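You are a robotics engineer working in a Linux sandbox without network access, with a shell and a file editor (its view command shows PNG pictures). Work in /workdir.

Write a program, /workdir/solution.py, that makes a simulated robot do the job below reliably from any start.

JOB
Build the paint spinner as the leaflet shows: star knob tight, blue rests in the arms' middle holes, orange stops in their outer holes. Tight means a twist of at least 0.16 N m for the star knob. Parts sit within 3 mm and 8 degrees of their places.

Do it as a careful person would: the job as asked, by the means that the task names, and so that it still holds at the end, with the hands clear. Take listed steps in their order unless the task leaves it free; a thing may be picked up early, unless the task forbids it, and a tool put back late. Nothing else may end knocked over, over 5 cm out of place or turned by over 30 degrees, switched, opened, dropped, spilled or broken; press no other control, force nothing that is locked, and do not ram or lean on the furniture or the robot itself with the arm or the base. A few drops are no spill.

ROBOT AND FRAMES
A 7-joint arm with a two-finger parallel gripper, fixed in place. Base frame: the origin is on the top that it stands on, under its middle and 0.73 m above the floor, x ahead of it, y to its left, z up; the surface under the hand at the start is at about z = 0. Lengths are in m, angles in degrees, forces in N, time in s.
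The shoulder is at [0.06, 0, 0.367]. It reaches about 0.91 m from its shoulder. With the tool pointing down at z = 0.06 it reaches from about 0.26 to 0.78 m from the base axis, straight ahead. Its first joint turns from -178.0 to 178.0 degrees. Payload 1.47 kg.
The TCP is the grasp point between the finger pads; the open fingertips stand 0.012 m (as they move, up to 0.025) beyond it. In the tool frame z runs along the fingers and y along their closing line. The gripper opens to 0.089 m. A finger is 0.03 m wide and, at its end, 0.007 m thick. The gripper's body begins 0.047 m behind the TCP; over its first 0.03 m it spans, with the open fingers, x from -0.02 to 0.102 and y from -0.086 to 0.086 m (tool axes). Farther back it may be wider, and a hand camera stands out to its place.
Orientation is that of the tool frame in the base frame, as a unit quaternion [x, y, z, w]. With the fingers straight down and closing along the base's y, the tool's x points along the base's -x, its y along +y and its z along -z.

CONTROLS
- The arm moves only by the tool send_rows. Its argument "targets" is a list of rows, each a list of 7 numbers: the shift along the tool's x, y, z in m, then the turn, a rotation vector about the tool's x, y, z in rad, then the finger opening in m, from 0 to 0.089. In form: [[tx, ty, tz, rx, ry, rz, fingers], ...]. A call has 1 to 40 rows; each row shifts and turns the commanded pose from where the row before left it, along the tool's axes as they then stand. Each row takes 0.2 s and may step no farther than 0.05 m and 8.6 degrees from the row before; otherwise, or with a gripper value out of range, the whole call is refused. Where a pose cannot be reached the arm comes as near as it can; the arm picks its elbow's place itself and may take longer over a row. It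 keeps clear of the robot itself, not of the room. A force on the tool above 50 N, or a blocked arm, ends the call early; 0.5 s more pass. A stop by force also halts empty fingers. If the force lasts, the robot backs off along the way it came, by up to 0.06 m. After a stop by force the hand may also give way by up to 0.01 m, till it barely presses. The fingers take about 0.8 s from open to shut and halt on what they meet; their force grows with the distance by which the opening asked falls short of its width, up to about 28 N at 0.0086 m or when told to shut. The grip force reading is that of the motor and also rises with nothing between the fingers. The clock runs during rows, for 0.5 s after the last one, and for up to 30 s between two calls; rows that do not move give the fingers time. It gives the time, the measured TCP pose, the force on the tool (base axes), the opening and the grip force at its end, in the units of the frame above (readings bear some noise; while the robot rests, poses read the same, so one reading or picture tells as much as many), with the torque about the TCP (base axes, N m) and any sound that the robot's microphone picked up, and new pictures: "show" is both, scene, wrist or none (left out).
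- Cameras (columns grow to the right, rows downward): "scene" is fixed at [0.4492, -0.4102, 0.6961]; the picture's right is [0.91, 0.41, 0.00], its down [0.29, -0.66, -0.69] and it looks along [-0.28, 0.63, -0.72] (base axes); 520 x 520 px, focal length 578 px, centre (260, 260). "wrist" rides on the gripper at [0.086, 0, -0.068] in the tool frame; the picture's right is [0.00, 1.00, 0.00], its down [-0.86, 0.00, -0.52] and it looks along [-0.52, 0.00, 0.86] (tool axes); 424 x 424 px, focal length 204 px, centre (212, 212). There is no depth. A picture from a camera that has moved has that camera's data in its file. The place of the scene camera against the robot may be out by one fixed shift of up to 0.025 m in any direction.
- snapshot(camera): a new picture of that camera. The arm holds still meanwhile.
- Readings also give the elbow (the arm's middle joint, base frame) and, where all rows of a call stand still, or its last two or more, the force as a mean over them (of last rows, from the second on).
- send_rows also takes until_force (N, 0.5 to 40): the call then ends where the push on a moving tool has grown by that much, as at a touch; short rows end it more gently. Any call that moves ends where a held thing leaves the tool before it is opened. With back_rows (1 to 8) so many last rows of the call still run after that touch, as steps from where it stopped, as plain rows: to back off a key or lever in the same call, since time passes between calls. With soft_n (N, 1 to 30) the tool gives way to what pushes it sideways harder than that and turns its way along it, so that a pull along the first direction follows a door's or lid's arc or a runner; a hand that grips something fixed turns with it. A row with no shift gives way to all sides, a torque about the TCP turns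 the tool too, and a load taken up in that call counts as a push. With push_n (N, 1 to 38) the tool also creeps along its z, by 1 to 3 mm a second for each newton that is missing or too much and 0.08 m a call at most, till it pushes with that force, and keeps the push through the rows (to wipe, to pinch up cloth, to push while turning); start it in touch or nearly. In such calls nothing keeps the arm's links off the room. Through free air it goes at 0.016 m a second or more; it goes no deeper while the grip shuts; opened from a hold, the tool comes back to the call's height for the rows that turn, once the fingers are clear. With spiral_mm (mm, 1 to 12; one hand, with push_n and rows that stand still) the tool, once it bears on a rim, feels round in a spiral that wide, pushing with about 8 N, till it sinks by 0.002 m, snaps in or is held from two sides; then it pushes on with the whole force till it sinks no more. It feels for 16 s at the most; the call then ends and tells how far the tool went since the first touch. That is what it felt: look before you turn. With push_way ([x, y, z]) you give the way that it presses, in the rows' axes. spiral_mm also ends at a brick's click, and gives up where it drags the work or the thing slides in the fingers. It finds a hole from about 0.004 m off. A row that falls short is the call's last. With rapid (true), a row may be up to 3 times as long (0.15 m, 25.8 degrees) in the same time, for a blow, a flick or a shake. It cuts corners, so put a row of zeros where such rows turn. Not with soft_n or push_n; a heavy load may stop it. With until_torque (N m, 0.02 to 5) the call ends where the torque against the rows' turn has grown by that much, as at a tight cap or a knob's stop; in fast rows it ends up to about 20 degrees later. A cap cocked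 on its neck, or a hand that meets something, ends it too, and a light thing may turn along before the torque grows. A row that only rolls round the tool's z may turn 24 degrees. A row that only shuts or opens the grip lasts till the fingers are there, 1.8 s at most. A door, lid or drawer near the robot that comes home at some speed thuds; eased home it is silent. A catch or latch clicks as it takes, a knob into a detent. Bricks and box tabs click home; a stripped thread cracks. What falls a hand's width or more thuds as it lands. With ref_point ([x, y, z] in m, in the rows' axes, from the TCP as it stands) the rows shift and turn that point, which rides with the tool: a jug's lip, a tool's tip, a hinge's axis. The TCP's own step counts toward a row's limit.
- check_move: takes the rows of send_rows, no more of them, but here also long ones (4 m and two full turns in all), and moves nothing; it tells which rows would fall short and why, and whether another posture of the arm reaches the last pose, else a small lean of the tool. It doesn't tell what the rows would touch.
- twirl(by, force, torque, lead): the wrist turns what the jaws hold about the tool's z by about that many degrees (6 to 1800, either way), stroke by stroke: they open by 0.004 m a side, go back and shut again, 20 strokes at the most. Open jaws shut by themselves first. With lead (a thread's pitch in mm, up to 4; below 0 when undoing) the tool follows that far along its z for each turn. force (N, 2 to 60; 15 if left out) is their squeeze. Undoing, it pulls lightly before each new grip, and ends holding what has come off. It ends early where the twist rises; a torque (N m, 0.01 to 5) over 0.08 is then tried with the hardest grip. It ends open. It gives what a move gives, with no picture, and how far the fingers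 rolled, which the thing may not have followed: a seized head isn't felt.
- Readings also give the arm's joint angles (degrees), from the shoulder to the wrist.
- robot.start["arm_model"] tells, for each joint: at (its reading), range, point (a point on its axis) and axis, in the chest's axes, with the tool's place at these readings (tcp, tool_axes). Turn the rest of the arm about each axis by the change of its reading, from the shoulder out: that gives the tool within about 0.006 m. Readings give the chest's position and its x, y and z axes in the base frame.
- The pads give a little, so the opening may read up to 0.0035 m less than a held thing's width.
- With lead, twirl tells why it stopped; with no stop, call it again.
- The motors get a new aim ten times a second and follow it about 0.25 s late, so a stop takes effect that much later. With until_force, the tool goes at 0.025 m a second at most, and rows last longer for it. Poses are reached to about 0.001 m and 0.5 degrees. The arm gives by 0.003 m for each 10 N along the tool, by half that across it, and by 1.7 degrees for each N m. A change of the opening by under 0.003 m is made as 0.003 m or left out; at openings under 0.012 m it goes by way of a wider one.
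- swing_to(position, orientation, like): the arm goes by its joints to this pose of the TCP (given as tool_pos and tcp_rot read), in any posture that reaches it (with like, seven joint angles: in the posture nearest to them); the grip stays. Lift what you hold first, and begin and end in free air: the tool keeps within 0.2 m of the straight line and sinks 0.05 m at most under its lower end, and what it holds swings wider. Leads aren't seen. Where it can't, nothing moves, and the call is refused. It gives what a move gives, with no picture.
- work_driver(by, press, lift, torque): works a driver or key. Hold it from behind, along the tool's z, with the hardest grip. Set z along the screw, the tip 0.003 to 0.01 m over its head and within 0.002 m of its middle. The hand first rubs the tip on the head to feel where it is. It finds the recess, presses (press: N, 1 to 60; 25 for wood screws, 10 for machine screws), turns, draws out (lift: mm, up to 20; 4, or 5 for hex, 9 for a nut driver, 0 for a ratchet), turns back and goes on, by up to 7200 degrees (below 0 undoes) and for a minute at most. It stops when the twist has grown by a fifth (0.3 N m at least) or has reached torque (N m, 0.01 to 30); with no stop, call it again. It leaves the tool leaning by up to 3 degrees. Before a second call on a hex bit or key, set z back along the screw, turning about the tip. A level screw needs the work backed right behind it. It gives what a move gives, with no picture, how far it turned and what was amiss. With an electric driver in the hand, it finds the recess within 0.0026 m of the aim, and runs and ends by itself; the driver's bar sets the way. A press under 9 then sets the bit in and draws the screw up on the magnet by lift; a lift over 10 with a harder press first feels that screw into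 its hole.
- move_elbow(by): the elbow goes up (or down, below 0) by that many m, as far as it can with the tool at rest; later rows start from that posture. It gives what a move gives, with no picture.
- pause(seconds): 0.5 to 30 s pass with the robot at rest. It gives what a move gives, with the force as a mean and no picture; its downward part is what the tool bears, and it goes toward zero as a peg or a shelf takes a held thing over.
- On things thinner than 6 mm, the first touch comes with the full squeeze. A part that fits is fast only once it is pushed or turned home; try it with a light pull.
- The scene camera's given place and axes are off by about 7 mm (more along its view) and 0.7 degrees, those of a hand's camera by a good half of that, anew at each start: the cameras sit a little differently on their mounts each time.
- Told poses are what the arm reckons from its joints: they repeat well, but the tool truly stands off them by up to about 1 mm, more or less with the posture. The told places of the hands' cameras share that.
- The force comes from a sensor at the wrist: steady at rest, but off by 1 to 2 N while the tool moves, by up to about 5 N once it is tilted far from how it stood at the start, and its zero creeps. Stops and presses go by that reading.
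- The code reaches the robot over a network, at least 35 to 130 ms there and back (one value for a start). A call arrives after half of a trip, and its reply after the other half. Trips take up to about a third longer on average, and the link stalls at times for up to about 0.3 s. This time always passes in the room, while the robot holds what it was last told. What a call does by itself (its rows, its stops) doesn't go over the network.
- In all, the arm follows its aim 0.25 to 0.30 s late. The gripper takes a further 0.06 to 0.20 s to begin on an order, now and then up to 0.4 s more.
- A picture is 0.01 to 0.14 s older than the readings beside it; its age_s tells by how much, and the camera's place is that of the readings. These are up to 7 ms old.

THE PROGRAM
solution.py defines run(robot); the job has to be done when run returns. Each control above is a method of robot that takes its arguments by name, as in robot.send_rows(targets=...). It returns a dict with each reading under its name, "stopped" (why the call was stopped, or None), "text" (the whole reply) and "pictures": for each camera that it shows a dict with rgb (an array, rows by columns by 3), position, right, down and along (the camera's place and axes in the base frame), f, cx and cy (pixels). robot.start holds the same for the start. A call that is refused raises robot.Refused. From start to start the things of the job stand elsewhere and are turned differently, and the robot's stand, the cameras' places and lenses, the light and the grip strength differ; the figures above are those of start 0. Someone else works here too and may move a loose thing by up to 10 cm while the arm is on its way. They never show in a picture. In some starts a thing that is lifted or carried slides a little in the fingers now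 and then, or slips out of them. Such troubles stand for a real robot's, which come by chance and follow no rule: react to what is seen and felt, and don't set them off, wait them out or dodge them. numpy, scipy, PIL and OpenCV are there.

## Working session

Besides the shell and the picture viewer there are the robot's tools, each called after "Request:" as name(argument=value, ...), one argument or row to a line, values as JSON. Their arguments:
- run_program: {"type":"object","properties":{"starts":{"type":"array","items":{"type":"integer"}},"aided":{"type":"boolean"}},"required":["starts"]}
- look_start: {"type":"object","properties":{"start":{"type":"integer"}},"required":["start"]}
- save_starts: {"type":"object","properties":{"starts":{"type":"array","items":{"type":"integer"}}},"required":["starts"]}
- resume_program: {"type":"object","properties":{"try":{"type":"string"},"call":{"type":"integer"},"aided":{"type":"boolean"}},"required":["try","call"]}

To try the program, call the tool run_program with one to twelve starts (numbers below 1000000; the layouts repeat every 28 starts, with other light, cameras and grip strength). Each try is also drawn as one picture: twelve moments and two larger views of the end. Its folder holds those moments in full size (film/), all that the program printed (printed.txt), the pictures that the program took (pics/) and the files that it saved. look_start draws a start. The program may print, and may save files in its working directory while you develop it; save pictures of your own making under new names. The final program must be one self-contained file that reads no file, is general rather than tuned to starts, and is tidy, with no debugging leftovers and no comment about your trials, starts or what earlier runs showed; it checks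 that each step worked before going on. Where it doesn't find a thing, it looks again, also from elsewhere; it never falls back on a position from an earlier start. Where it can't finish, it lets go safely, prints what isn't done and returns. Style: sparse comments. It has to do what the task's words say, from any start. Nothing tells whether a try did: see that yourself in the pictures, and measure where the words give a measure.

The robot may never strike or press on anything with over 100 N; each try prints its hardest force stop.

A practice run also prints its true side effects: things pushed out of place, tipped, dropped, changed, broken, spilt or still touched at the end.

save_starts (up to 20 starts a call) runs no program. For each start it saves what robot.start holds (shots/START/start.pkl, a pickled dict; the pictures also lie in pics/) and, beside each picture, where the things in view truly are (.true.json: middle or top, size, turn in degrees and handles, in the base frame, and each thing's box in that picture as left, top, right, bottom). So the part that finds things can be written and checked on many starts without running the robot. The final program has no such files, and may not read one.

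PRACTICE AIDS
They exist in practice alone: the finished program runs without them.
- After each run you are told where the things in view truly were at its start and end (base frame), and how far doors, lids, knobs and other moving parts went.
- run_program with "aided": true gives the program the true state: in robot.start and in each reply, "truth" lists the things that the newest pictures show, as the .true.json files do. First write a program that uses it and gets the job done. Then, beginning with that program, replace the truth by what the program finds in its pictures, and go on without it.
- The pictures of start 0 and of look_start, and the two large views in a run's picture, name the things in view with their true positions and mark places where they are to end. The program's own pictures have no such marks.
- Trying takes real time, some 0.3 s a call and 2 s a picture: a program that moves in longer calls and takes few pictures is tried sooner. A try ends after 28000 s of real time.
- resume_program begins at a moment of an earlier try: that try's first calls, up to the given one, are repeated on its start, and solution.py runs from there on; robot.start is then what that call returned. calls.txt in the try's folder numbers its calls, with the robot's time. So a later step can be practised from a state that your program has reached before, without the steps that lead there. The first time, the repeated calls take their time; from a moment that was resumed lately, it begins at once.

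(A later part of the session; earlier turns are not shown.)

```bash
cd /workdir && cat src/e_find.py src/f_bench.py
```

```text
# ---------------------------------------------------------------- finding things

CELL = 0.0025
LEAFLET_WIDTH, LEAFLET_TOP, LEAFLET_SLOPE = 0.42, 0.268, rad(63)


class Plan:
    """Several views laid over each other on level planes, as seen from above."""

    def __init__(self, views, blockers, low=(-0.4, -0.9), high=(0.95, 0.9)):
        self.views, self.low = views, np.array(low)
        self.size = tuple(np.int32((np.array(high) - low) / CELL))
        self.weights, self.likes = [], {}
        for view in views:
            side, eye = len(view.fine), view.camera[:3, 3]
            uv = np.mgrid[1.5:side:4, 1.5:side:4].T
            rays = np.dstack([(uv - view.centre) / view.f, np.ones(uv.shape[:2])]) @ view.camera[:3, :3].T
            depth = (eye[2] - 0.015) / np.maximum(-rays[..., 2], 1e-3)
            seen = view.sees(eye + rays * depth[..., None], blockers) & (unit(rays)[..., 2] < -0.5)
            weight = cv2.erode(np.float32(seen / depth * unit(rays)[..., 2] ** 2), np.ones((3, 3)))
            self.weights.append(cv2.resize(weight, (side, side)))

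    def spread(self, view, image, z):
        to_camera = inverse(view.camera)[:3] @ [[CELL, 0, self.low[0]], [0, CELL, self.low[1]], [0, 0, z], [0, 0, 1]]
        lens = np.array([[view.f, 0, view.centre[0]], [0, view.f, view.centre[1]], [0, 0, 1]])
        return cv2.warpPerspective(image, lens @ to_camera, self.size, flags=cv2.INTER_LINEAR | cv2.WARP_INVERSE_MAP)

    def mean(self, layers, z):
        """The weighted mean of one flattened layer per view, zero where nothing is seen, and where that is."""
        weights = [self.spread(view, weight, z) for view, weight in zip(self.views, self.weights)]
        return sum(w * layer for w, layer in zip(weights, layers)) / (sum(weights) + 0.2), 1 - 0.2 / (sum(weights) + 0.2)

    def colour(self, colour, z):
        if colour not in self.likes:
            self.likes[colour] = [np.float32(likeness(colour, view.fine)) for view in self.views]
        return self.mean([self.spread(view, like, z) for view, like in zip(self.views, self.likes[colour])], z)

    def edges(self, z):
        return self.mean([edge_directions(self.spread(view, view.fine, z)) for view in self.views], z)[0]

    def place(self, row, column, z):
        return np.array([self.low[0] + column * CELL, self.low[1] + row * CELL, z])


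def edge_directions(rgb):
    """Edges as complex numbers of up to unit size, turned by twice their normal's angle."""
    across, down, third = cv2.Sobel(rgb, -1, 1, 0), cv2.Sobel(rgb, -1, 0, 1), np.full(3, 1 / 3, np.float32)
    field = (across ** 2 - down ** 2) @ third + 2j * ((across * down) @ third)
    return field / (np.abs(field) + (0.5 * (rgb @ third + 40)) ** 2)


def grid_round(radius):
    span = np.arange(-int(radius / CELL) - 1, int(radius / CELL) + 2) * CELL
    return span + 1j * span[:, None]


def filtered(image, kernel):
    return cv2.filter2D(np.float32(image), -1, np.float32(kernel / np.abs(kernel).sum()), borderType=cv2.BORDER_CONSTANT)


def share(colour_map, patch):
    like, seen = colour_map
    return filtered(like, patch) / (filtered(seen, patch) + 0.05)


def bar_responses(shape, plan):
    length, width = shape.points[:, :2].max(0)
    wood, green = plan.colour("wood", 0.02), plan.colour("green", 0.008)
    for yaw in rad(np.arange(0, 180, 4 if shape is ARM else 6)):
        at = grid_round(shape.radius + 0.02) * np.exp(-1j * yaw)
        beyond = np.maximum(np.abs(at.real) - length, np.abs(at.imag) - width)
        inside, round_it = beyond < 0, np.abs(beyond - 0.011) < 0.007
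        if shape is ARM:
            response = filtered(wood[0], inside) - 1.5 * share(wood, round_it)
        elif shape is PEG_BOARD:
            response = np.minimum(share(wood, beyond < -0.015), 1.5 * share(green, inside & (beyond > -0.013)))
        else:
            response = np.minimum(share(wood, inside) + filtered(green[0], inside), 3 * filtered(green[0], inside))
        yield response - (shape is not ARM) * share(green, round_it), 0.015 if shape is ARM else shape.height / 2, yaw


def disc_responses(shape, plan):
    radius = 0.0165 if shape is KNOB else shape.radius
    at = grid_round(radius + 0.016)
    heights = {FOOT: (0.01,), HUB: (0.02, 0.03), BEARING: (0.009, 0.017), KNOB: (0.015, 0.028)}
    for z in heights.get(shape, (0.01, 0.024, 0.038)):
        like, round_it = plan.colour(shape.colour, z), np.abs(np.abs(at) - radius - 0.01) < 0.004
        response = share(like, np.abs(at) < 0.9 * radius)
        if shape is KNOB:
            sides = [share(like, round_it & ((at * 1j ** k).real > 0.7 * np.abs(at))) for k in range(4)]
            response = 5 * (response - (np.max(sides, 0) + np.median(sides, 0)) / 2)
        else:
            response -= share(like, round_it)
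        if shape in heights:
            edges, ring = plan.edges(z), np.exp(-((np.abs(at) - radius) / 0.002) ** 2 + 2j * np.angle(at))
            response = 0.4 * response + 0.64 * (filtered(edges.real, ring.real) + filtered(edges.imag, ring.imag))
        yield response, {FOOT: 0.043, HUB: z - 0.006, BEARING: z - 0.004, KNOB: z - 0.005}.get(shape, z), 0.0


def spots(shape, plan, count):
    """The likeliest places for the middle of a shape, best first."""
    best, where = -1, 0
    for response, z, yaw in (bar_responses if shape.turns == 2 else disc_responses)(shape, plan):
        best, where = np.maximum(best, response), np.where(response > best, z + 1j * yaw, where)
    found = []
    while len(found) < count and best.max() > 0.15:
        row, column = np.unravel_index(best.argmax(), best.shape)
        found.append((pose(plan.place(row, column, where[row, column].real), Z * where[row, column].imag), best.max()))
        apart = np.maximum(shape.points[:, :2].max(0), 0.02) / CELL
        cv2.ellipse(best, ((float(column), float(row)), 2 * apart, np.degrees(where[row, column].imag)), -1, -1)
    return found


def attitudes(shape):
    """The ways a shape may lie, about its middle."""
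    if shape is ARM:
        return np.array([pose(X * x, X * rad(roll)) for roll in (0, 30, 90, 150, 180, 210, 270, 330) for x in (-0.012, 0, 0.012)])
    if shape in GROUNDED:
        return np.array([pose(shift, Z * yaw) for shift in (0 * X, X / 150, -X / 150, Y / 150, -Y / 150) for yaw in (0, 0.05, -0.05)])
    tilts = {0: 1, 22: 5, 60: 9, 90: 12, 125: 9, 180: 1}
    spins = np.arange(3) * 2 * np.pi / 3 / shape.turns if shape.turns else [0]
    tipped = [spin(heading(2 * np.pi * k / count), rad(tilt)) for tilt, count in tilts.items() for k in range(count)]
    return np.array([T @ spin(Z, angle) for T in tipped for angle in spins] + [shifted(spin(Z, angle), Z * rise)
                    for rise in (-0.008, 0, 0.008) for angle in np.r_[spins, spins + np.mean(spins) / 2]])


def levelled(shape, T):
    """The pose turned about the shape's middle till its axis is plumb."""
    up = T[:3, 2] * np.sign(T[2, 2])
    return nudged(shape, T, np.r_[0, 0, 0, unit(np.cross(up, Z)) * np.arccos(min(up[2], 1))])


def identify(shape, starts, views, blockers):
    """The pose that the views bear out best, searched from several starts, and its agreement."""
    distance = min(norm(view.camera[:3, 3] - starts[0, :3, 3]) for view in views)
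    wide = np.clip(1.7 / distance, 4.5, 10)
    belief = stiffness(0.012, 0.01 if shape in GROUNDED else 0.25)
    belief[5, 5] = 0.25 ** -2
    poses = refine(shape, starts, views, blockers, belief, (wide, 0.7 * wide, 4, 3))
    poses = poses[np.argsort(-judge(shape, poses, views, blockers)[1])[:6]]
    shakes = np.r_[np.zeros((1, 6)), np.eye(6)[:3] * 0.003, np.eye(6)[:3] * -0.003]
    if shape not in GROUNDED:
        shakes = np.r_[shakes, [np.r_[poses[0, :3, 2] * rise, poses[0, :3, 0] * np.pi] for rise in (-0.003, 0, 0.003)]]
    poses = np.concatenate([poses[1:], nudged(shape, poses[0], shakes)])
    poses = refine(shape, poses, views, blockers, belief, (4, 3, 3, 2, 2))
    scores, merits = judge(shape, poses, views, blockers)
    best, score = poses[merits.argmax()], scores[merits.argmax()]
    if shape is BEARING and best[2, 2] < 0:
        best = nudged(shape, best, np.r_[0, 0, 0, best[:3, 0] * np.pi])
    if abs(best[2, 2]) > np.cos(rad(12)):
        level = refine(shape, levelled(shape, best)[None], views, blockers, stiffness(0.005, (1e-3, 1e-3, 0.2)), (3, 2, 2))[0]
        level_score = agreement(shape, level, views, blockers)
        if level_score > score - 0.04:
            return level, level_score
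    return best, score


def find_leaflet(views, blockers):
    """The standing leaflet as solids, from the features that its views share; empty if it isn't seen."""
    sift, features, points = cv2.SIFT_create(contrastThreshold=0.02), [], []
    for view in views:
        keys, marks = sift.detectAndCompute(cv2.resize(np.uint8(np.minimum(view.fine.mean(-1), 255)), None, fx=2, fy=2), None)
        if len(keys) > 10:
            uv = (np.array([key.pt for key in keys]) - 0.5) / 2
            rays = unit(np.c_[(uv - view.centre) / view.f, np.ones(len(uv))]) @ view.camera[:3, :3].T
            features.append((view.camera[:3, 3], rays, unit(np.sqrt(marks))))
    for (eye, rays, marks), (other_eye, other_rays, other_marks) in itertools.combinations(features, 2):
        base = other_eye - eye
        fits = np.abs(unit(np.cross(base, rays)) @ other_rays.T) < 0.02
        alike = np.where(fits, marks @ other_marks.T, 0)
        i = np.flatnonzero((alike.argmax(0)[alike.argmax(1)] == np.arange(len(rays))) & (alike.max(1) > 0.88))
        a, b = rays[i], other_rays[alike.argmax(1)[i]]
        cos = (a * b).sum(1)
        along = (a @ base - cos * (b @ base)) / (1 - cos ** 2 + 1e-9)
        at = eye + a * along[:, None]
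        points.append(at[(cos < 0.98) & (along > 0.1) & (along < 0.9) & (at[:, 2] > 0.03) & (at[:, 2] < LEAFLET_TOP)])
    points = np.concatenate(points + [np.zeros((0, 3))])
    if len(points) < 20:
        return []
    backs = heading(rad(np.arange(0, 360, 1.0)))
    depths = backs @ points.T - points[:, 2] / np.tan(LEAFLET_SLOPE)
    votes = np.array([np.convolve(np.histogram(row, 500, (-1, 1))[0], (1, 2, 2, 2, 1), "same") for row in depths])
    way, step = np.unravel_index(votes.argmax(), votes.shape)
    on_sheet = np.abs(depths[way] - (step + 0.5) / 250 + 1) < 0.008
    frame = spin(Z, rad(way)) @ pose(X * np.median(depths[way, on_sheet]))
    side = np.sort(carry(inverse(frame), points[on_sheet])[:, 1])
    side = side[np.abs(side - np.median(side)) < LEAFLET_WIDTH]
    if len(side) < 15 or np.ptp(points[on_sheet, 2]) < 0.1:
        return []
    low, high = min(side[2] - 0.02, side[-3] - LEAFLET_WIDTH + 0.005), max(side[-3] + 0.02, side[2] + LEAFLET_WIDTH - 0.005)
    sheet = box((-0.007, low, -0.01), (0.05, high, LEAFLET_TOP / np.sin(LEAFLET_SLOPE) + 0.004))
    return [sheet.moved(frame @ spin(Y, np.pi / 2 - LEAFLET_SLOPE)), box((0.07, low, 0), (0.2, high, 0.13)).moved(frame),
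            box((0.13, low, 0), (0.18, high, LEAFLET_TOP)).moved(frame)]


def find_cloths(plan):
    """Boxes round the heaps of coloured cloth, level by level."""
    solids = []
    for z in (0.02, 0.05, 0.08):
        cloth = cv2.blur(plan.colour("red", z)[0] + plan.colour("yellow", z)[0], (5, 5))
        heap = cv2.morphologyEx(np.uint8(cloth > 0.6), cv2.MORPH_OPEN, np.ones((9, 9)))
        for contour in cv2.findContours(heap, cv2.RETR_EXTERNAL, cv2.CHAIN_APPROX_SIMPLE)[0]:
            (column, row), size, angle = cv2.minAreaRect(contour)
            if z == 0.02 or any(solid.distance(plan.place(row, column, z - 0.03)) < 0 for solid in solids):
                half = np.r_[np.array(size) * CELL * 0.43, 0.02]
                solids.append(Solid(pose(plan.place(row, column, z), Z * rad(angle)), half))
    return solids


class Thing:
    """A thing on the table; once it is mounted, `base` is the thing that it rides on."""

    def __init__(self, shape, T):
        self.shape, self.T, self.base = shape, T, None

    @property
    def middle(self):
        return carry(self.T, self.shape.middle[None])[0]

    @property
    def solids(self):
        return [solid.moved(self.T) for solid in self.shape.solids]


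def solids_of(things, *but):
    return [solid for thing in things if thing not in but for solid in thing.solids]


def calibrate(mount, things, views, blockers, reaches):
    """Adjusts the camera's mount and the things' poses together till all views agree."""
    for reach in reaches:
        A, b = np.zeros((6 * len(things) + 6,) * 2), np.zeros(6 * len(things) + 6)
        A[:6, :6] = stiffness((0.002, 0.002, 0.005), 0.006)
        error = inverse(CAMERA) @ mount
        b[:6] = -A[:6, :6] @ np.r_[error[:3, 3], turn_of(error)]
        for k, thing in enumerate(things, 1):
            own, others = np.r_[6 * k:6 * k + 6], blockers + solids_of(things, thing)
            A[np.ix_(own, own)] += stiffness(0.004, 0.03)
            if thing.shape in GROUNDED:
                ground = np.array([0, 0, 0.0005 ** -2, 0.002 ** -2, 0.002 ** -2, 0])
                A[own, own] += ground
                b[own] += ground * np.r_[-thing.T[:3, 3], np.cross(thing.T[:3, 2], Z)]
            for view in views:
                match, camera = Match(thing.shape, thing.T[None], view, others, reach), view.camera
                borne, due = match.weight @ match.support, match.weight.sum()
                if borne > 0.35 * due:
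                    J = np.c_[-match.slope @ camera[:3, :3], np.cross(match.slope, match.points - camera[:3, 3]) @ camera[:3, :3],
                              match.slope, np.cross(match.points - thing.middle, match.slope)]
                    weighted, both = J.T * match.trust(0.6 * reach) / reach ** 2, np.r_[:6, own]
                    A[np.ix_(both, both)] += weighted @ J
                    b[both] += weighted @ match.offset
        steps = 1.2 * np.linalg.solve(A, b).reshape(-1, 6)
        mount[:] = mount @ pose(steps[0, :3], steps[0, 3:])
        for thing, step in zip(things, steps[1:]):
            thing.T = nudged(thing.shape, thing.T, step)


def discover(shape, plan, known, blockers, count):
    """Up to so many things of a shape in the plan's views, other than the known ones, best first."""
    found = []
    for T, response in spots(shape, plan, count + sum(thing.shape is shape for thing in known) + 3):
        if crowded(Thing(shape, shifted(T, Z * 0.004) @ pose(-shape.middle)), known) or (len(found) >= count and response < 0.5 * max(r for _, r, _ in found)):
            continue
        others = blockers + solids_of(known)
        probes = T[:3, 3] + np.r_[np.eye(3), -np.eye(3)] * 0.012
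        clarity = [view.sees(probes, blockers).mean() / norm(view.camera[:3, 3] - T[:3, 3]) for view in plan.views]
        views = [plan.views[i] for i in np.argsort(clarity)[::-1][:4]]
        T, score = identify(shape, T @ attitudes(shape) @ pose(-shape.middle), views, others)
        found.append((Thing(shape, T), response, score))
    new = []
    for thing, response, score in sorted(found, key=lambda entry: -entry[1] - entry[2]):
        if score > 0.22 and thing.middle[2] < 0.13 and len(new) < count and not crowded(thing, known + new):
            new.append(thing)
    return new


def crowded(thing, things):
    """Whether another thing takes up the room that this one would need."""
    boards = (PARTS_BOARD, PEG_BOARD)
    if thing.shape in boards:
        return any(solid.distance(thing.middle) < 0.04 for solid in solids_of(t for t in things if t.shape in boards))
    core = carry(thing.T, thing.shape.middle + np.outer((0, 0.08, -0.08) if thing.shape is ARM else (0,), X))
    return any(solid.distance(core).min() < (-0.003 if other.shape in boards else 0.003)
               for other in things for solid in other.solids)


# ---------------------------------------------------------------- keeping track of the table

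STOCK = {FOOT: 1, PARTS_BOARD: 1, PEG_BOARD: 1, ARM: 2, HUB: 1, REST: 4, STOP: 4, KNOB: 1, BEARING: 1}
UNSEEN = [box((-2, -2, 0), (2, 2, 0.275))]


class Moved(Trouble):
    """The table is no longer as it was last seen."""


class Bench:
    """What is known of the things on the table, and the looking that keeps it true."""

    def __init__(self, robot):
        self.robot, self.arm = robot, Arm(robot, self.room)
        self.lens, self.mount, self.balance = robot.start["pictures"]["wrist"], CAMERA.copy(), None
        self.things, self.leaflet, self.cloths = [], UNSEEN, []
        self.held, self.grip = None, np.eye(4)
        self.surveys = 0

    def room(self, *but):
        return self.leaflet + self.cloths + solids_of(self.things, self.held, *but)

    def blockers(self, *but):
        return STAND + self.leaflet + solids_of(self.things, *but)

    def all(self, shape):
        return [thing for thing in self.things if thing.shape is shape]

    def mounted(self, *shapes):
        return [thing for thing in self.things if thing.base and (thing.shape in shapes or not shapes)]

    @property
    def foot(self):
        if not self.all(FOOT):
            raise Moved("the foot is not to be seen")
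        return self.all(FOOT)[0]

    def move(self, thing, T):
        """Notes a thing's new pose; what rides on it goes along."""
        for rider in self.things:
            if rider.base is thing:
                self.move(rider, T @ inverse(thing.T) @ rider.T)
        thing.T = T

    def shoot(self):
        if self.held:
            self.held.T = self.arm.T @ self.grip
        return self.robot.snapshot(camera="wrist")["pictures"]["wrist"], self.arm.T, self.arm.opening

    def view(self):
        return View(*self.shoot(), self.mount, self.balance)

    def look_at(self, thing, earlier=(), distance=0.17):
        """Takes a picture of a thing, from another side than the earlier ones."""
        target, axis = thing.middle, thing.T[:3, 2]
        probes = carry(thing.T, thing.shape.points[::len(thing.shape.points) // 24]) * (1, 1, 0) + Z * target[2] * 1.4
        turn, lean, u, v, far = np.array(list(itertools.product(
            rad(np.arange(-160, 161, 40)), (0, -0.3, 0.35), (0, -0.45, 0.45), (-0.4, -0.05), (1, 1.3, 1.7)))).T
        tools = pointing_down((0, 0, 0), bearing_of(target - SHOULDER) + turn, lean)
        cameras = tools @ self.mount
        rays = np.einsum("nij,nj->ni", cameras[:, :3, :3], unit(np.c_[u, v, np.ones_like(u)]))
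        tools = shifted(tools, target - (distance * far)[:, None] * rays - cameras[:, :3, 3])
        slant = np.arccos(-rays[:, 2])
        cost = 3 * (far - 1) + np.abs(u) + 4 * np.abs(slant - rad(28))
        for view in earlier:
            cost += 6 * np.maximum(0, rad(48) - np.arccos(np.clip(rays @ unit(target - view.camera[:3, 3]), -1, 1)))
        if abs(axis[2]) < 0.9:
            cost += 3 * np.abs(rays @ axis)
        hand = np.concatenate([finger_balls(self.arm.opening), hand_balls(self.arm.opening), self.arm.load])
        clear = np.flatnonzero(clearance(carry_balls(tools, hand), STAND + [TABLE] + self.room()) > 0.022)
        order = clear[np.argsort(cost[clear])][:160]
        q, reached = postures(tools[order])
        cost = np.where(reached & (self.arm.gaps(q) > 0.02), cost[order] + strain(q) + 0.3 * norm(q - self.arm.q), np.inf)
        best, blockers = np.argsort(cost)[:40], self.blockers(thing, self.held, *self.mounted())
        for i in best:
            sight = Sight(self.lens, tools[order[i]], self.arm.opening, self.mount)
            sight.hand += [solid.moved(sight.tool @ self.grip) for solid in self.held.shape.solids] if self.held else []
            cost[i] += 8 * (1 - sight.sees(probes, blockers).mean())
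        for i in best[np.argsort(cost[best])][:6]:
            if np.isfinite(cost[i]) and self.arm.travel(q[i]):
                return self.view()
        raise Trouble(f"no place to look at the {thing.shape.name} from")

    def look_round(self, thing, count, distance):
        views = []
        for _ in range(count):
            views.append(self.look_at(thing, views, distance))
        return views

    def survey(self):
        """Pictures of the whole table from above; each survey takes them from other places."""
        reach, lean, shift = ((0.39, 20, 0), (0.33, 5, 15), (0.48, 25, -12))[self.surveys % 3]
        self.surveys += 1
        azimuths, shots = rad(np.arange(-105, 106, 30) + shift), []
        for azimuth in azimuths[::-1] if self.arm.q[0] > 0 else azimuths:
            q, reached = postures(pointing_down(SHOULDER + reach * heading(azimuth) + Z * 0.35, azimuth, rad(lean))[None])
            if reached[0] and self.arm.gaps(q)[0] > 0.03 and self.arm.travel(q[0]):
                shots.append(self.shoot())
        if not shots:
            raise Trouble("no place to look at the table from")
        if self.balance is None:
            self.balance = grey_balance([picture for picture, _, _ in shots])
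        return [View(*shot, self.mount, self.balance) for shot in shots]

    def take_stock(self):
        """Finds everything anew but for what is mounted."""
        first, views = self.leaflet is UNSEEN, self.survey()
        while self.leaflet is UNSEEN:
            self.leaflet = find_leaflet(views, STAND) or (UNSEEN if self.surveys % 3 else [])
            views += self.survey() if self.leaflet is UNSEEN else []
        plan = Plan(views, STAND + self.leaflet)
        self.cloths = find_cloths(plan)
        self.things = [thing for thing in self.things if thing.base or (thing.shape is FOOT and self.mounted())]
        if self.mounted():
            self.find_foot(plan)
        for shape, count in STOCK.items():
            if first and shape is HUB:
                calibrate(self.mount, self.things, views, STAND + self.leaflet, (8, 8, 6, 5, 4, 4, 3, 3, 2, 2))
                plan = Plan(views, STAND + self.leaflet)
            if len(self.all(shape)) < count:
                self.things += discover(shape, plan, self.things, STAND + self.leaflet, count - len(self.all(shape)))
        return views

    def learn_camera(self, survey):
        """Finds how the camera truly sits on the hand, from close views of the arms and the foot."""
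        views = []
        for thing, count in [(arm, 3) for arm in self.all(ARM)] + [(self.foot, 2)]:
            for _ in range(count):
                views.append(self.look_at(thing, views[-2:], 0.2))
            T, score = self.identify(thing, views[-count:])
            thing.T = T if score > 0.35 else thing.T
        calibrate(self.mount, self.things, survey + views, STAND + self.leaflet, (4, 3, 3, 2, 2, 1.5, 1.5))
        self.leaflet = find_leaflet(survey, STAND) or self.leaflet

    def identify(self, thing, views):
        shape = thing.shape
        at = pose(thing.middle, Z * bearing_of(thing.T[:3, 0]))
        return identify(shape, at @ attitudes(shape) @ pose(-shape.middle), views, self.blockers(thing))

    def bears_out(self, thing, T, views, least):
        """Whether each view that shows enough of a thing agrees with the pose; None if none shows enough."""
        borne, due = np.array([Match(thing.shape, T[None], view, self.blockers(thing), 2).totals(1)[:, 0] for view in views]).T
        return bool(np.all((borne > least * due)[due > 25])) if due.max() > 25 else None

    def locate(self, thing):
        """Measures a loose thing's pose from close by, and its neighbours' with it."""
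        distance, views = 0.21 if thing.shape is ARM else 0.16, []
        for count in range(1, 5):
            views.append(self.look_at(thing, views, distance))
            if count == 1:
                continue
            T, score = self.identify(thing, views[-3:])
            if score > 0.3:
                thing.T = T
            sure = score > (0.5, 0.42, 0.34)[count - 2] and self.bears_out(thing, T, views[-3:], 0.22)
            if sure and (count > 2 or abs(T[2, 2]) > 0.999):
                return self.check_neighbours(thing, views[-3:])
            if score < 0.2:
                break
        raise Moved(f"the {thing.shape.name} is not where it was")

    def check_neighbours(self, thing, views):
        for other in self.things:
            gap = min(solid.distance(thing.middle) for solid in other.solids)
            if other is not thing and other.shape is not FOOT and not other.base and gap < 0.09:
                belief = stiffness(0.002, (0.003, 0.003, 0.02) if other.shape in GROUNDED else 0.03)
                T = refine(other.shape, other.T[None], views, self.blockers(other), belief, (4, 3, 2))[0]
                if self.bears_out(other, T, views, 0.25):
                    other.T = T

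    def confirm(self, thing):
        """Checks with one more picture that a thing is still in its place."""
        view = self.view()
        belief = stiffness(0.0008, (0.004, 0.004, 0.01))
        T = refine(thing.shape, thing.T[None], [view], self.blockers(thing), belief, (3, 2, 2))[0]
        if self.bears_out(thing, T, [view], 0.2) is False or norm(T[:3, 3] - thing.T[:3, 3]) > 0.0025:
            raise Trouble(f"the {thing.shape.name} has shifted")
        self.move(thing, T)

    def find_foot(self, plan):
        for found in discover(FOOT, plan, [], STAND + self.leaflet, 1):
            self.move(self.foot, pose(found.T[:3, 3]))
            self.follow_spinner(plan.views, 0.002)

    def follow_spinner(self, views, spread):
        """Fits the foot, and the rotor's turn and tilt, to fresh views; tells whether they bear it out."""
        foot = self.foot
        start = pose(foot.T[:3, 3])
        T = refine(FOOT, start[None], views, self.blockers(foot), stiffness(spread, 1e-3), (5, 4, 3, 2, 2))[0]
        if self.bears_out(foot, T, views[-1:], 0.15) is False:
            return False
        self.move(foot, pose(T[:3, 3] - start[:3, 3]) @ foot.T)
        rotor = self.mounted(ARM) or self.mounted(HUB)
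        for thing in rotor:
            shape, blockers = thing.shape, self.blockers(thing, *(rotor if thing is rotor[0] else []), *self.mounted(REST, STOP))
            middle = foot.T[:3, 3] + Z * (SEAT[shape] + shape.height / 2)
            start, belief = shifted(thing.T, middle - thing.middle), stiffness(0.0006, (0.025, 0.025, 0.1))
            for turns in ([0], rad(np.arange(-45, 46, 3 if shape is ARM else 10))):
                starts = nudged(shape, start, np.outer(turns, np.eye(6)[5]))
                poses = refine(shape, starts, views, blockers, belief, (6, 4, 3, 2, 2))
                scores, merits = judge(shape, poses, views, blockers)
                if scores[merits.argmax()] > (0.45 if shape is ARM else 1):
                    break
            if scores[merits.argmax()] > 0.25:
                self.turn_rotor(thing, poses[merits.argmax()])
            elif self.bears_out(thing, start, views, 0.25) is False and thing is rotor[0]:
                return False
        return True

    def turn_rotor(self, thing, T):
        if thing is (self.mounted(ARM) + [None])[0]:
            self.move(thing.base, T @ inverse(thing.T) @ thing.base.T)
        else:
            self.move(thing, T)

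    def measure_spinner(self):
        """Looks at the foot and what is on it from two sides; returns the views."""
        for distance in (0.2, 0.22, 0.3):
            views = self.look_round(Thing(FOOT, self.foot.T), 2, distance)
            if self.follow_spinner(views, 0.003) and self.bears_out(self.foot, self.foot.T, views, 0.15):
                return views
            centre = self.foot.T[:2, 3]
            self.find_foot(Plan(views[-1:], STAND + self.leaflet, centre - 0.25, centre + 0.25))
        raise Moved("the foot is not where it was")
```

View /workdir/start0/pics/000_scene.png

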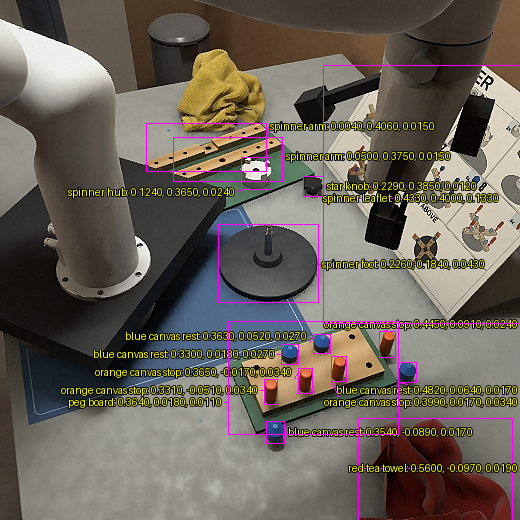

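```bash
cd /workdir && cat dev/vlib.py dev/p1.py dev/p2.py && ls pics runs runs/013* && cat shots/0/*scene*.true.json 2>/dev/null | head -c 3500; ls shots/0 shots/0/pics
```

```text
import glob,pickle,time,sys,os,warnings
for _f in sorted(glob.glob('src/*.py')): exec(compile(open(_f).read(),_f,'exec'))
from PIL import Image, ImageDraw
np.set_printoptions(precision=2,suppress=True,linewidth=200)
MOUNTS=pickle.load(open('dev/mounts_c.pkl','rb')) if os.path.exists('dev/mounts_c.pkl') else {}
SETS=sorted(glob.glob('runs/00[89]_start*/data.pkl'),key=lambda f:int(f.split('start')[1].split('/')[0]))
def sno(f): return int(f.split('start')[1].split('/')[0])
KIND={'spinner foot':FOOT,'thrust bearing':BEARING,'spinner hub':HUB,'spinner arm':ARM,'star knob':KNOB,'blue canvas rest':REST,'orange canvas stop':STOP,'spinner parts board':PARTS_BOARD,'peg board':PEG_BOARD}
def true_pose(t):
    sh=KIND[t['name']]; yaw=rad(t['yaw']+(90 if 'board' in t['name'] else 30 if 'knob' in t['name'] else 0))
    return pose(t['centre'],Z*yaw)@spin(X,rad(t['tilt']))@pose(-sh.middle)
def load(f,mount=None,bal=None):
    d=pickle.load(open(f,'rb')); m=(MOUNTS.get(f,CAMERA) if mount is None else mount).copy()
    if bal is None: bal=grey_balance([s['pic'] for s in d['shots'][:8]]) if 'grey_balance' in globals() else np.ones(3)
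    for s in d['shots']: s['view']=View(s['pic'],s['T'],s['w'],m,bal)
    d['mount']=m; return d
def overlay(view,items,blockers=(),size=280,half=None,gamma=0.7):
    sh,T=items[0]; c=carry(T,sh.middle[None]); uv=view.pixels(c)[0][0]; z=carry(inverse(view.camera),c)[0,2]
    r=half or max(sh.radius*2,sh.height)*0.8/z*204; k=size/2/r
    A=np.array([[k,0,size/2-k*uv[0]],[0,k,size/2-k*uv[1]]])
    im=cv2.warpAffine(view.fine,A,(size,size),flags=cv2.INTER_CUBIC); im=np.ascontiguousarray((np.clip(im/255,0,1)**gamma*255).astype('u1'))
    for sh,T in items:
        m=Match(sh,T[None],view,list(blockers),2); s=m.support*np.exp(-(m.offset/1.2)**2)
        for p,q in zip(m.uv@A[:,:2].T+A[:,2],s): cv2.circle(im,(int(p[0]*8),int(p[1]*8)),8,(0,255,0) if q>0.3 else (255,0,255),-1,shift=3)
    return im
def sheet(tiles,cols=6,name='pics/m.png'):
    h,w=tiles[0].shape[:2]; W=Image.new('RGB',(w*cols,h*((len(tiles)+cols-1)//cols)))
    for k,t in enumerate(tiles): W.paste(Image.fromarray(t),(k%cols*w,k//cols*h))
    W.save(name)
import pickle
def told(pic):
    T=np.eye(4); T[:3]=np.c_[pic['right'],pic['down'],pic['along'],pic['position']]; return T
def run(robot):
    arm=Arm(robot,lambda:[cylinder(0.13,0,0.125,0.29,0.02),box((0.5,-0.25,0),(0.7,0.25,0.27))])
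    shots=[]
    def snap(tag):
        r=robot.snapshot(camera='wrist'); shots.append(dict(tag=tag,pic=r['pictures']['wrist'],T=arm.T,w=arm.opening,truth=r['truth'])); return r['truth']
    def go(T):
        q,ok=postures(T[None]); assert ok[0]; arm.travel(q[0])
    arm.line(shifted(arm.T,Z*0.08))
    for az in (-0.8,0,0.8):
        go(pointing_down((0.33,0.02,0.24),az)); t=snap('rotor')
    for x in t:
        if 'spinner' in x['name']: print(x)
    a=[x for x in t if x['name']=='spinner arm'][0]; yaw=rad(a['yaw']); yaw=wrap(yaw,np.pi/2)
    hole=np.array([0.29,0.02,0.072])+0.11*heading(yaw); print('hole',hole)
    arm.fingers(0.035)
    g=np.array([0.293,-0.219,0.058-0.02+0.025]); az=rad(0)
    go(pointing_down(g+Z*0.05,az)); snap('pre'); arm.line(pointing_down(g,az)); snap('at'); arm.fingers(0); print('w',arm.opening); snap('grip')
    H=inverse(arm.T)@pose((0.293,-0.219,0.010))
    arm.line(shifted(arm.T,Z*0.03),stride=0.01);print(arm.reply['contact_force']); arm.line(shifted(arm.T,Z*0.12)); snap('held')
    P=lambda d:pose(hole+d,Z*yaw)@inverse(H)
    go(P(Z*0.04)); snap('over')
    for d in [(0,0),(1,0),(2,0),(3,0),(-1,0),(-2,0),(-3,0),(0,1),(0,2),(0,3),(0,-1),(0,-2),(0,-3)]:
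        off=carry(spin(Z,yaw),np.array([[d[0],d[1],0]])*1e-3)[0]
        arm.line(P(off+Z*0.004)); arm.line(P(off+Z*0.004)); snap(f'above{d}')
        st=arm.line(P(off-Z*0.014),stride=0.003,until_force=2.5)
        t=snap(f'down{d}')
        print(d,'z %.1f'%(((arm.T@H)[2,3]-0.072)*1000),arm.reply['contact_force'],arm.reply['ft_torque'],[(x['centre'],x['yaw'],x['tilt']) for x in t if x['name']=='spinner arm' or x['name'].startswith('orange') and x['centre'][2]>0.06])
        arm.line(shifted(arm.T,Z*(0.076-(arm.T@H)[2,3])))
    pickle.dump(dict(shots=shots),open('data.pkl','wb'))
import pickle
def run(robot):
    tr={t['name']:t for t in robot.start['truth']}
    c=np.array(tr['spinner foot']['centre'])*(1,1,0)
    lf=tr.get('spinner leaflet',dict(centre=[0.466,0.337],yaw=-42)); T=pose((*lf['centre'][:2],0),Z*rad(lf['yaw']))
    room=[box((-0.21,-0.01,0),(0.21,0.01,0.3)).moved(T@pose((0,-0.09,0),X*rad(-27))),box((-0.21,0.04,0),(0.21,0.1,0.26)).moved(T)]
    arm=Arm(robot,lambda:room)
    shots=[]
    def snap(tag):
        r=robot.snapshot(camera='wrist'); shots.append(dict(tag=tag,pic=r['pictures']['wrist'],T=arm.T,w=arm.opening,truth=r['truth'])); 
        f=[x for x in r['truth'] if 'foot' in x['name']][0]; print(tag,f['centre'],f['yaw'],f['tilt'],arm.reply['contact_force'],arm.reply['ft_torque'],arm.opening); return np.array(f['centre'])*(1,1,0)
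    def go(T):
        q,ok=postures(T[None]); assert ok[0]; arm.travel(q[0])
    az=rad(-90)
    arm.fingers(0.035)
    go(pointing_down(c+Z*0.15,az)); c=snap('pre')
    arm.line(pointing_down(c+Z*0.13,az)); c=snap('pre')
    arm.line(pointing_down(c+Z*0.054,az)); snap('at'); arm.fingers(0); snap('grip')
    for k in range(4):
        arm.line(shifted(arm.T,X*0.011),stride=0.006); snap('slide')
    arm.fingers(0.035); snap('open')
    arm.fingers(0)
    arm.line(shifted(arm.T,Z*0.01),stride=0.004); snap('lift')
    arm.line(shifted(arm.T,X*0.02),stride=0.01); snap('lift')
    arm.line(shifted(arm.T,-Z*0.01),stride=0.004); snap('lift')
    arm.fingers(0.035); arm.line(shifted(arm.T,Z*0.1)); snap('end')
pics:
all0.png
all1.png
all1s.png
fing.png
leaf.png
leaf3.png
m.png
parts.png
plate.png

runs:
002_start1
004_start7
005_start0
006_start7
007_start7
008_start16
008_start23
009_start0
009_start11
009_start13
009_start14
009_start17
009_start19
009_start2
009_start20
009_start22
009_start27
009_start3
009_start9
010_start7
011_start1
012_start1
013_start1

runs/013_start1:
calls.txt
film
film.png
pics
printed.txt
solution.py
shots/0:
pics
start.pkl

shots/0/pics:
000_scene.json
000_scene.png
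000_scene.true.json
000_wrist.json
000_wrist.png
000_wrist.true.json
```

View /workdir/pics/leaf3.png

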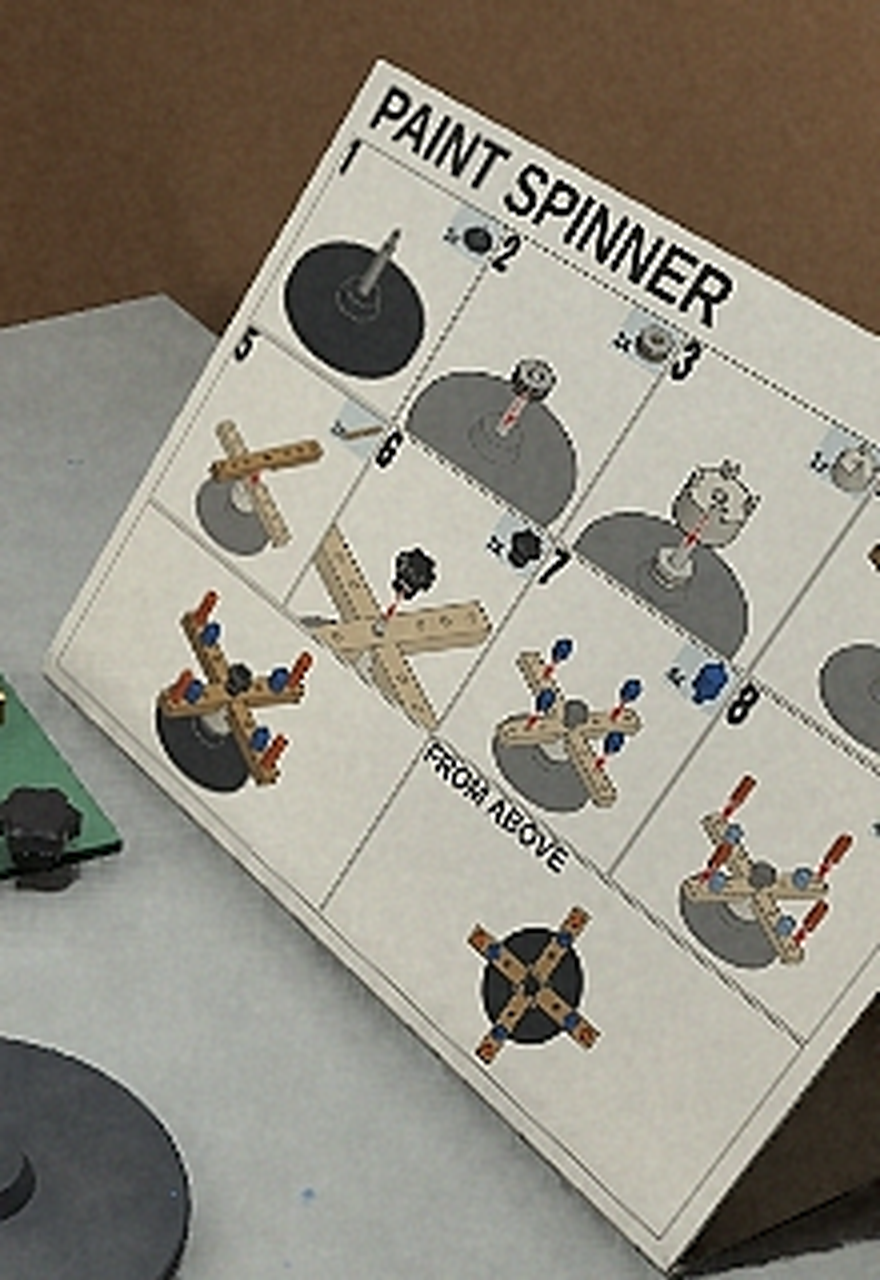

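```bash
cd /workdir && cat runs/013_start1/calls.txt | head -20; cat runs/013_start1/printed.txt | tail -40; cat dev/xlib.py dev/e3.py dev/e4.py
```

```text
1 1.4 s send_rows
2 5.0 s swing_to
3 5.2 s snapshot
4 6.0 s send_rows
5 6.1 s snapshot
6 7.2 s send_rows
7 7.3 s snapshot
8 8.5 s send_rows
9 8.6 s snapshot
10 9.6 s send_rows
11 9.7 s snapshot
12 10.8 s send_rows
13 10.9 s snapshot
14 11.9 s send_rows
15 12.1 s snapshot
16 13.1 s send_rows
17 13.2 s snapshot
18 14.9 s send_rows
19 15.0 s snapshot
20 16.4 s send_rows
pre [0.226, 0.184, 0.043] -45.0 0 [0.1, 0.1, 0.2] [0.0, 0.02, 0.0] 0.0348
pre [0.226, 0.184, 0.043] -45.0 0 [0.0, 0.0, 0.3] [-0.01, -0.01, 0.0] 0.0348
at [0.226, 0.184, 0.043] -45.0 0 [0.2, -0.5, 0.1] [0.08, 0.04, 0.0] 0.0348
grip [0.226, 0.184, 0.043] -45.0 0 [-0.6, 0.1, 0.2] [0.01, 0.04, 0.0] 0.0116
slide [0.231, 0.182, 0.043] -44.0 0 [-12.4, 3.2, 0.1] [-0.02, -0.06, -0.02] 0.0116
slide [0.242, 0.18, 0.043] -44.0 0 [-9.1, -1.3, 0.1] [-0.11, 0.19, 0.03] 0.0116
slide [0.255, 0.18, 0.043] -44.0 0 [-2.7, -2.7, -2.5] [0.01, -0.03, 0.02] 0.0116
slide [0.264, 0.181, 0.043] -44.0 0 [-5.9, -1.4, -5.9] [-0.13, -0.04, 0.05] 0.0116
open [0.265, 0.181, 0.043] -44.0 0 [-0.1, 0.1, 0.1] [-0.01, 0.0, 0.0] 0.0352
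lift [0.269, 0.182, 0.043] -44.0 0 [-1.4, -1.4, -16.9] [0.11, -0.03, -0.01] 0.0116
lift [0.287, 0.182, 0.043] -44.0 0 [-7.4, -0.8, -8.5] [0.01, 0.13, -0.01] 0.0116
lift [0.288, 0.183, 0.043] -44.0 0 [-11.5, -5.0, 15.5] [-0.14, 0.29, 0.0] 0.0116
end [0.288, 0.183, 0.043] -44.0 0 [0.4, 0.1, -0.4] [-0.01, 0.06, 0.0] 0.0352
import numpy as np, pickle
from scipy.spatial.transform import Rotation as Rot
from PIL import Image
def down(yaw):
    c,s=np.cos(np.radians(yaw)),np.sin(np.radians(yaw))
    return np.array([[-c,-s,0],[-s,c,0],[0,0,-1.]])
def rotv(v): return Rot.from_rotvec(np.radians(np.array(v,float))).as_matrix()
class X:
    def __init__(s,robot):
        s.r=robot; s.last=robot.start; s.w=min(0.089,robot.start['width']); s.n=0
        s.p=np.array(s.last['tool_pos']); s.R=Rot.from_quat(s.last['tcp_rot']).as_matrix()
    def sync(s):
        s.p=np.array(s.last['tool_pos']); s.R=Rot.from_quat(s.last['tcp_rot']).as_matrix()
    def rows(s,p,R,w,step=0.045,ang=8):
        p=np.array(p,float)
        rv=Rot.from_matrix(s.R.T@R).as_rotvec()
        n=int(max(1,np.ceil(np.linalg.norm(p-s.p)/step),np.ceil(np.degrees(np.linalg.norm(rv))/ang)))
        out=[];Rc=s.R.copy();d=(p-s.p)/n
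        for i in range(n):
            out.append([*map(float,Rc.T@d),*map(float,rv/n),w]); Rc=Rc@Rot.from_rotvec(rv/n).as_matrix()
        return out
    def go(s,p=None,R=None,w=None,step=0.045,ang=8,log=True,**k):
        p=s.p if p is None else np.array(p,float); R=s.R if R is None else R
        if w is not None: s.w=w
        rows=s.rows(p,R,s.w,step,ang)
        for i in range(0,len(rows),40):
            s.last=s.r.send_rows(targets=rows[i:i+40],**k)
            if s.last['stopped']: break
        s.p,s.R=p.copy(),R.copy()
        if log: s.log('go %s'%np.round(p,4))
        if s.last['stopped']: s.sync()
        return s.last
    def log(s,t=''):
        l=s.last
        e=np.degrees(Rot.from_matrix(s.R.T@Rot.from_quat(l['tcp_rot']).as_matrix()).as_rotvec())
        print(t,'t',l['time_s'],'pos',l['tool_pos'],'rerr',np.round(e,2),'F',l['contact_force'],'T',l['ft_torque'],'w',l['width'],l['grip_force'],'q',l['joint angles'],'|',l['stopped'])
    def snap(s,name,cam='wrist'):
        r=s.r.snapshot(camera=cam); pic=r['pictures'][cam]
        pickle.dump({'pic':pic,'truth':r.get('truth'),'pos':r.get('tool_pos'),'rot':r.get('tcp_rot')},open(name+'.pkl','wb'))
        return r
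JP=np.array([[0.06,0,0.367],[0.06,0,0.367],[0.06,0,0.66],[0.1125,0,0.66],[0.035,0,1.0025],[0.035,0,1.0025],[-0.041,0,1.0995]])
JA=[2,1,2,1,2,1,2]
TCP0=np.array([-0.041,0,1.2493]); TOOL0=np.diag([-1.,-1,1])
LO=np.radians([-175,-116,-175,-3,-175,-95,-175]); HI=np.radians([175,118,175,181,175,178,175])
def fk(q):
    q=np.atleast_2d(q); n=len(q)
    R=np.tile(np.eye(3),(n,1,1)); p=np.tile(JP[0],(n,1)); P=[];A=[]
    for i in range(7):
        if i: p=p+R@(JP[i]-JP[i-1])
        P.append(p);A.append(R[:,:,JA[i]])
        c,s=np.cos(q[:,i]),np.sin(q[:,i]); M=np.tile(np.eye(3),(n,1,1))
        a,b=(0,1) if JA[i]==2 else (2,0)
        M[:,a,a]=c;M[:,b,b]=c;M[:,a,b]=-s;M[:,b,a]=s
        R=R@M
    return p+R@(TCP0-JP[6]),R@TOOL0,np.stack(P,1),np.stack(A,1)
def ik(p,R,q3=0.,seed=None,it=40):
    p=np.atleast_2d(p); n=len(p); R=np.broadcast_to(R,(n,3,3))
    az=np.arctan2(p[:,1],p[:,0]-0.06)
    q=np.zeros((n,7)); q[:,0]=az; q[:,1]=0.1;q[:,3]=2.3;q[:,5]=0.7
    q[:,6]=(az-np.arctan2(R[:,1,0],R[:,0,0])+np.pi)%(2*np.pi)-np.pi
    if seed is not None: q[:]=seed
    q[:,2]=q3
    for k in range(it):
        t,Rt,P,A=fk(q)
        e=np.c_[p-t,0.3*Rot.from_matrix(R@Rt.transpose(0,2,1)).as_rotvec()]
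        J=np.concatenate([np.cross(A,t[:,None]-P),0.3*A],2).transpose(0,2,1); J[:,:,2]=0
        d=(J.transpose(0,2,1)@np.linalg.solve(J@J.transpose(0,2,1)+1e-5*np.eye(6),e[...,None]))[...,0]
        d*=np.minimum(1,0.4/(np.abs(d).max(1,keepdims=True)+1e-9)); q+=d
    return q,np.linalg.norm(e,axis=1)
def tool(az,tilt=0):
    c,s=np.cos(np.radians(az)),np.sin(np.radians(az))
    return np.array([[c,s,0],[s,-c,0],[0,0,-1.]])@rotv([0,-tilt,0])
def swing(x,p,R,q3=0.,q=None):
    if q is None: q=ik(np.array(p,float),R,q3)[0][0]
    x.last=x.r.swing_to(position=[float(v) for v in p],orientation=[float(v) for v in Rot.from_matrix(R).as_quat()],like=[float(v) for v in np.degrees(q)])
    x.p=np.array(p,float);x.R=R; x.log('swing %s %s'%(np.round(p,3),np.round(np.degrees(q),1))); x.sync()
def tip(w): return 0.012+np.sqrt(0.055**2-(w/2-0.009)**2)-0.042
def short(x,t=''):
    l=x.last; print(t,'t',l['time_s'],l['tool_pos'],'F',l['contact_force'],'T',l['ft_torque'],'w',l['width'],l['grip_force'],'|',(l['stopped'] or '')[:60],{k:v for k,v in l.items() if k not in STD and not k.startswith('stopped')})
STD={'stopped','text','time_s','tool_pos','tcp_rot','contact_force','ft_torque','width','grip_force','joint angles','elbow','chest position','chest axes','truth','pictures',"joints allow a turn about the tool's z of"}
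X.log=short
def mv(x,p=None,R=None,**k):
    x.sync(); return x.go(p,R,**k)
def grip(x,w):
    x.w=w; x.last=x.r.send_rows(targets=[[0,0,0,0,0,0,w]]); short(x,'grip')
def thing(x,name,k=0):
    return [t for t in x.last['truth'] if name in t['name']][k]
def tell(x,*names):
    r=x.r.snapshot(camera='scene')
    for t in r['truth']:
        if any(n in t['name'] for n in names): print('   >',t['name'],t['centre'],t['yaw'],t['tilt'],t['foot_top_z'])
def run(robot):
    x=X(robot)
    F=np.array([0.29,0.02,0]); Z=np.array([0,0,1.])
    def pick(name,c,ztip,az,wo,wp):
        R=tool(az); c=np.array([c[0],c[1],0])
        swing(x,c+Z*0.18,R); grip(x,wo)
        mv(x,c+Z*0.1,R,log=False); x.snap(name+'_above')
        mv(x,c+Z*(ztip+tip(wp)),R); x.snap(name+'_pre'); grip(x,0)
        x.snap(name+'_grip')
        mv(x,c+Z*0.18,R); x.snap(name+'_held')
        return ztip+tip(wp)
    def put(name,c,az,z0,z1,wo):
        R=tool(az); c=np.array([c[0],c[1],0])
        swing(x,c+Z*0.18,R)
        mv(x,c+Z*z0,R); mv(x,c+Z*z0,R,log=False); x.snap(name+'_over')
        mv(x,c+Z*z1,R,until_force=4)
        x.snap(name+'_down'); tell(x,name,'foot')
        x.last=robot.send_rows(targets=[[0,0,0,0,0,0,0]]*5,push_n=8,spiral_mm=3); short(x,'spiral'); print(x.last['text'][-300:])
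        x.sync(); mv(x,x.p-Z*0.03,until_force=5)
        tell(x,name,'foot')
        grip(x,wo)
        x.sync(); mv(x,[x.p[0],x.p[1],0.18]); x.snap(name+'_done'); tell(x,name,'foot')
    mv(x,x.p+Z*0.05)
    swing(x,[0.33,0.0,0.36],tool(0))
    h=pick('bearing',[0.215,0.202],0.010,60,0.055,0.034)-0.008
    put('bearing',F,0,0.092+h,0.01+h,0.05)
    h=pick('hub',[0.295,0.205],0.014,45,0.075,0.055)-0.008
    put('hub',F,0,0.092+h,0.02+h,0.07)
    h=pick('arm',[0.305-0.045,0.328],0.010,0,0.044,0.028)-0.008
    d=np.array([np.cos(np.pi/4),-np.sin(np.pi/4),0])
    put('arm',F-0.045*d,-45,0.092+h,0.04+h,0.04)
def run(robot):
    x=X(robot)
    F=np.array([0.29,0.02,0]); Z=np.array([0,0,1.])
    def pick(name,c,ztip,az,wo,wp):
        R=tool(az); c=np.array([c[0],c[1],0])
        swing(x,c+Z*0.18,R); grip(x,wo)
        mv(x,c+Z*0.1,R,log=False); x.snap(name+'_above')
        mv(x,c+Z*(ztip+tip(wp)),R); x.snap(name+'_pre'); grip(x,0)
        mv(x,c+Z*0.18,R); x.snap(name+'_held')
        return ztip+tip(wp)
    def put(name,c,az,z0,z1,wo=None):
        R=tool(az); c=np.array([c[0],c[1],0])
        swing(x,c+Z*0.18,R)
        mv(x,c+Z*z0,R); mv(x,c+Z*z0,R,log=False); x.snap(name+'_over')
        mv(x,c+Z*z1,R,until_force=3)
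        x.snap(name+'_down'); tell(x,name,'foot')
        if wo: 
            grip(x,wo)
            x.sync(); mv(x,[x.p[0],x.p[1],0.18]); x.snap(name+'_done'); tell(x,name,'foot')
    h=pick('arm',[0.305-0.045,0.272],0.010,0,0.044,0.028)-0.008
    a=np.radians(50);d=np.array([np.cos(a),np.sin(a),0])
    put('arm',F+0.045*d,50+180-360,0.092+h,0.04+h,0.04)
    h=pick('knob',[0.443,0.193],0.018,-111+120,0.055,0.033)-0.008
    put('knob',F,0,0.092+h,0.06+h)
    for k in range(6):
        x.last=robot.twirl(by=720,lead=1.25,torque=0.25); print(x.last['text']); x.sync(); tell(x,'knob','foot','arm'); x.snap('tw%d'%k)
        if x.last['stopped']: break
    mv(x,[x.p[0],x.p[1],0.18]); x.snap('knob_done')
```

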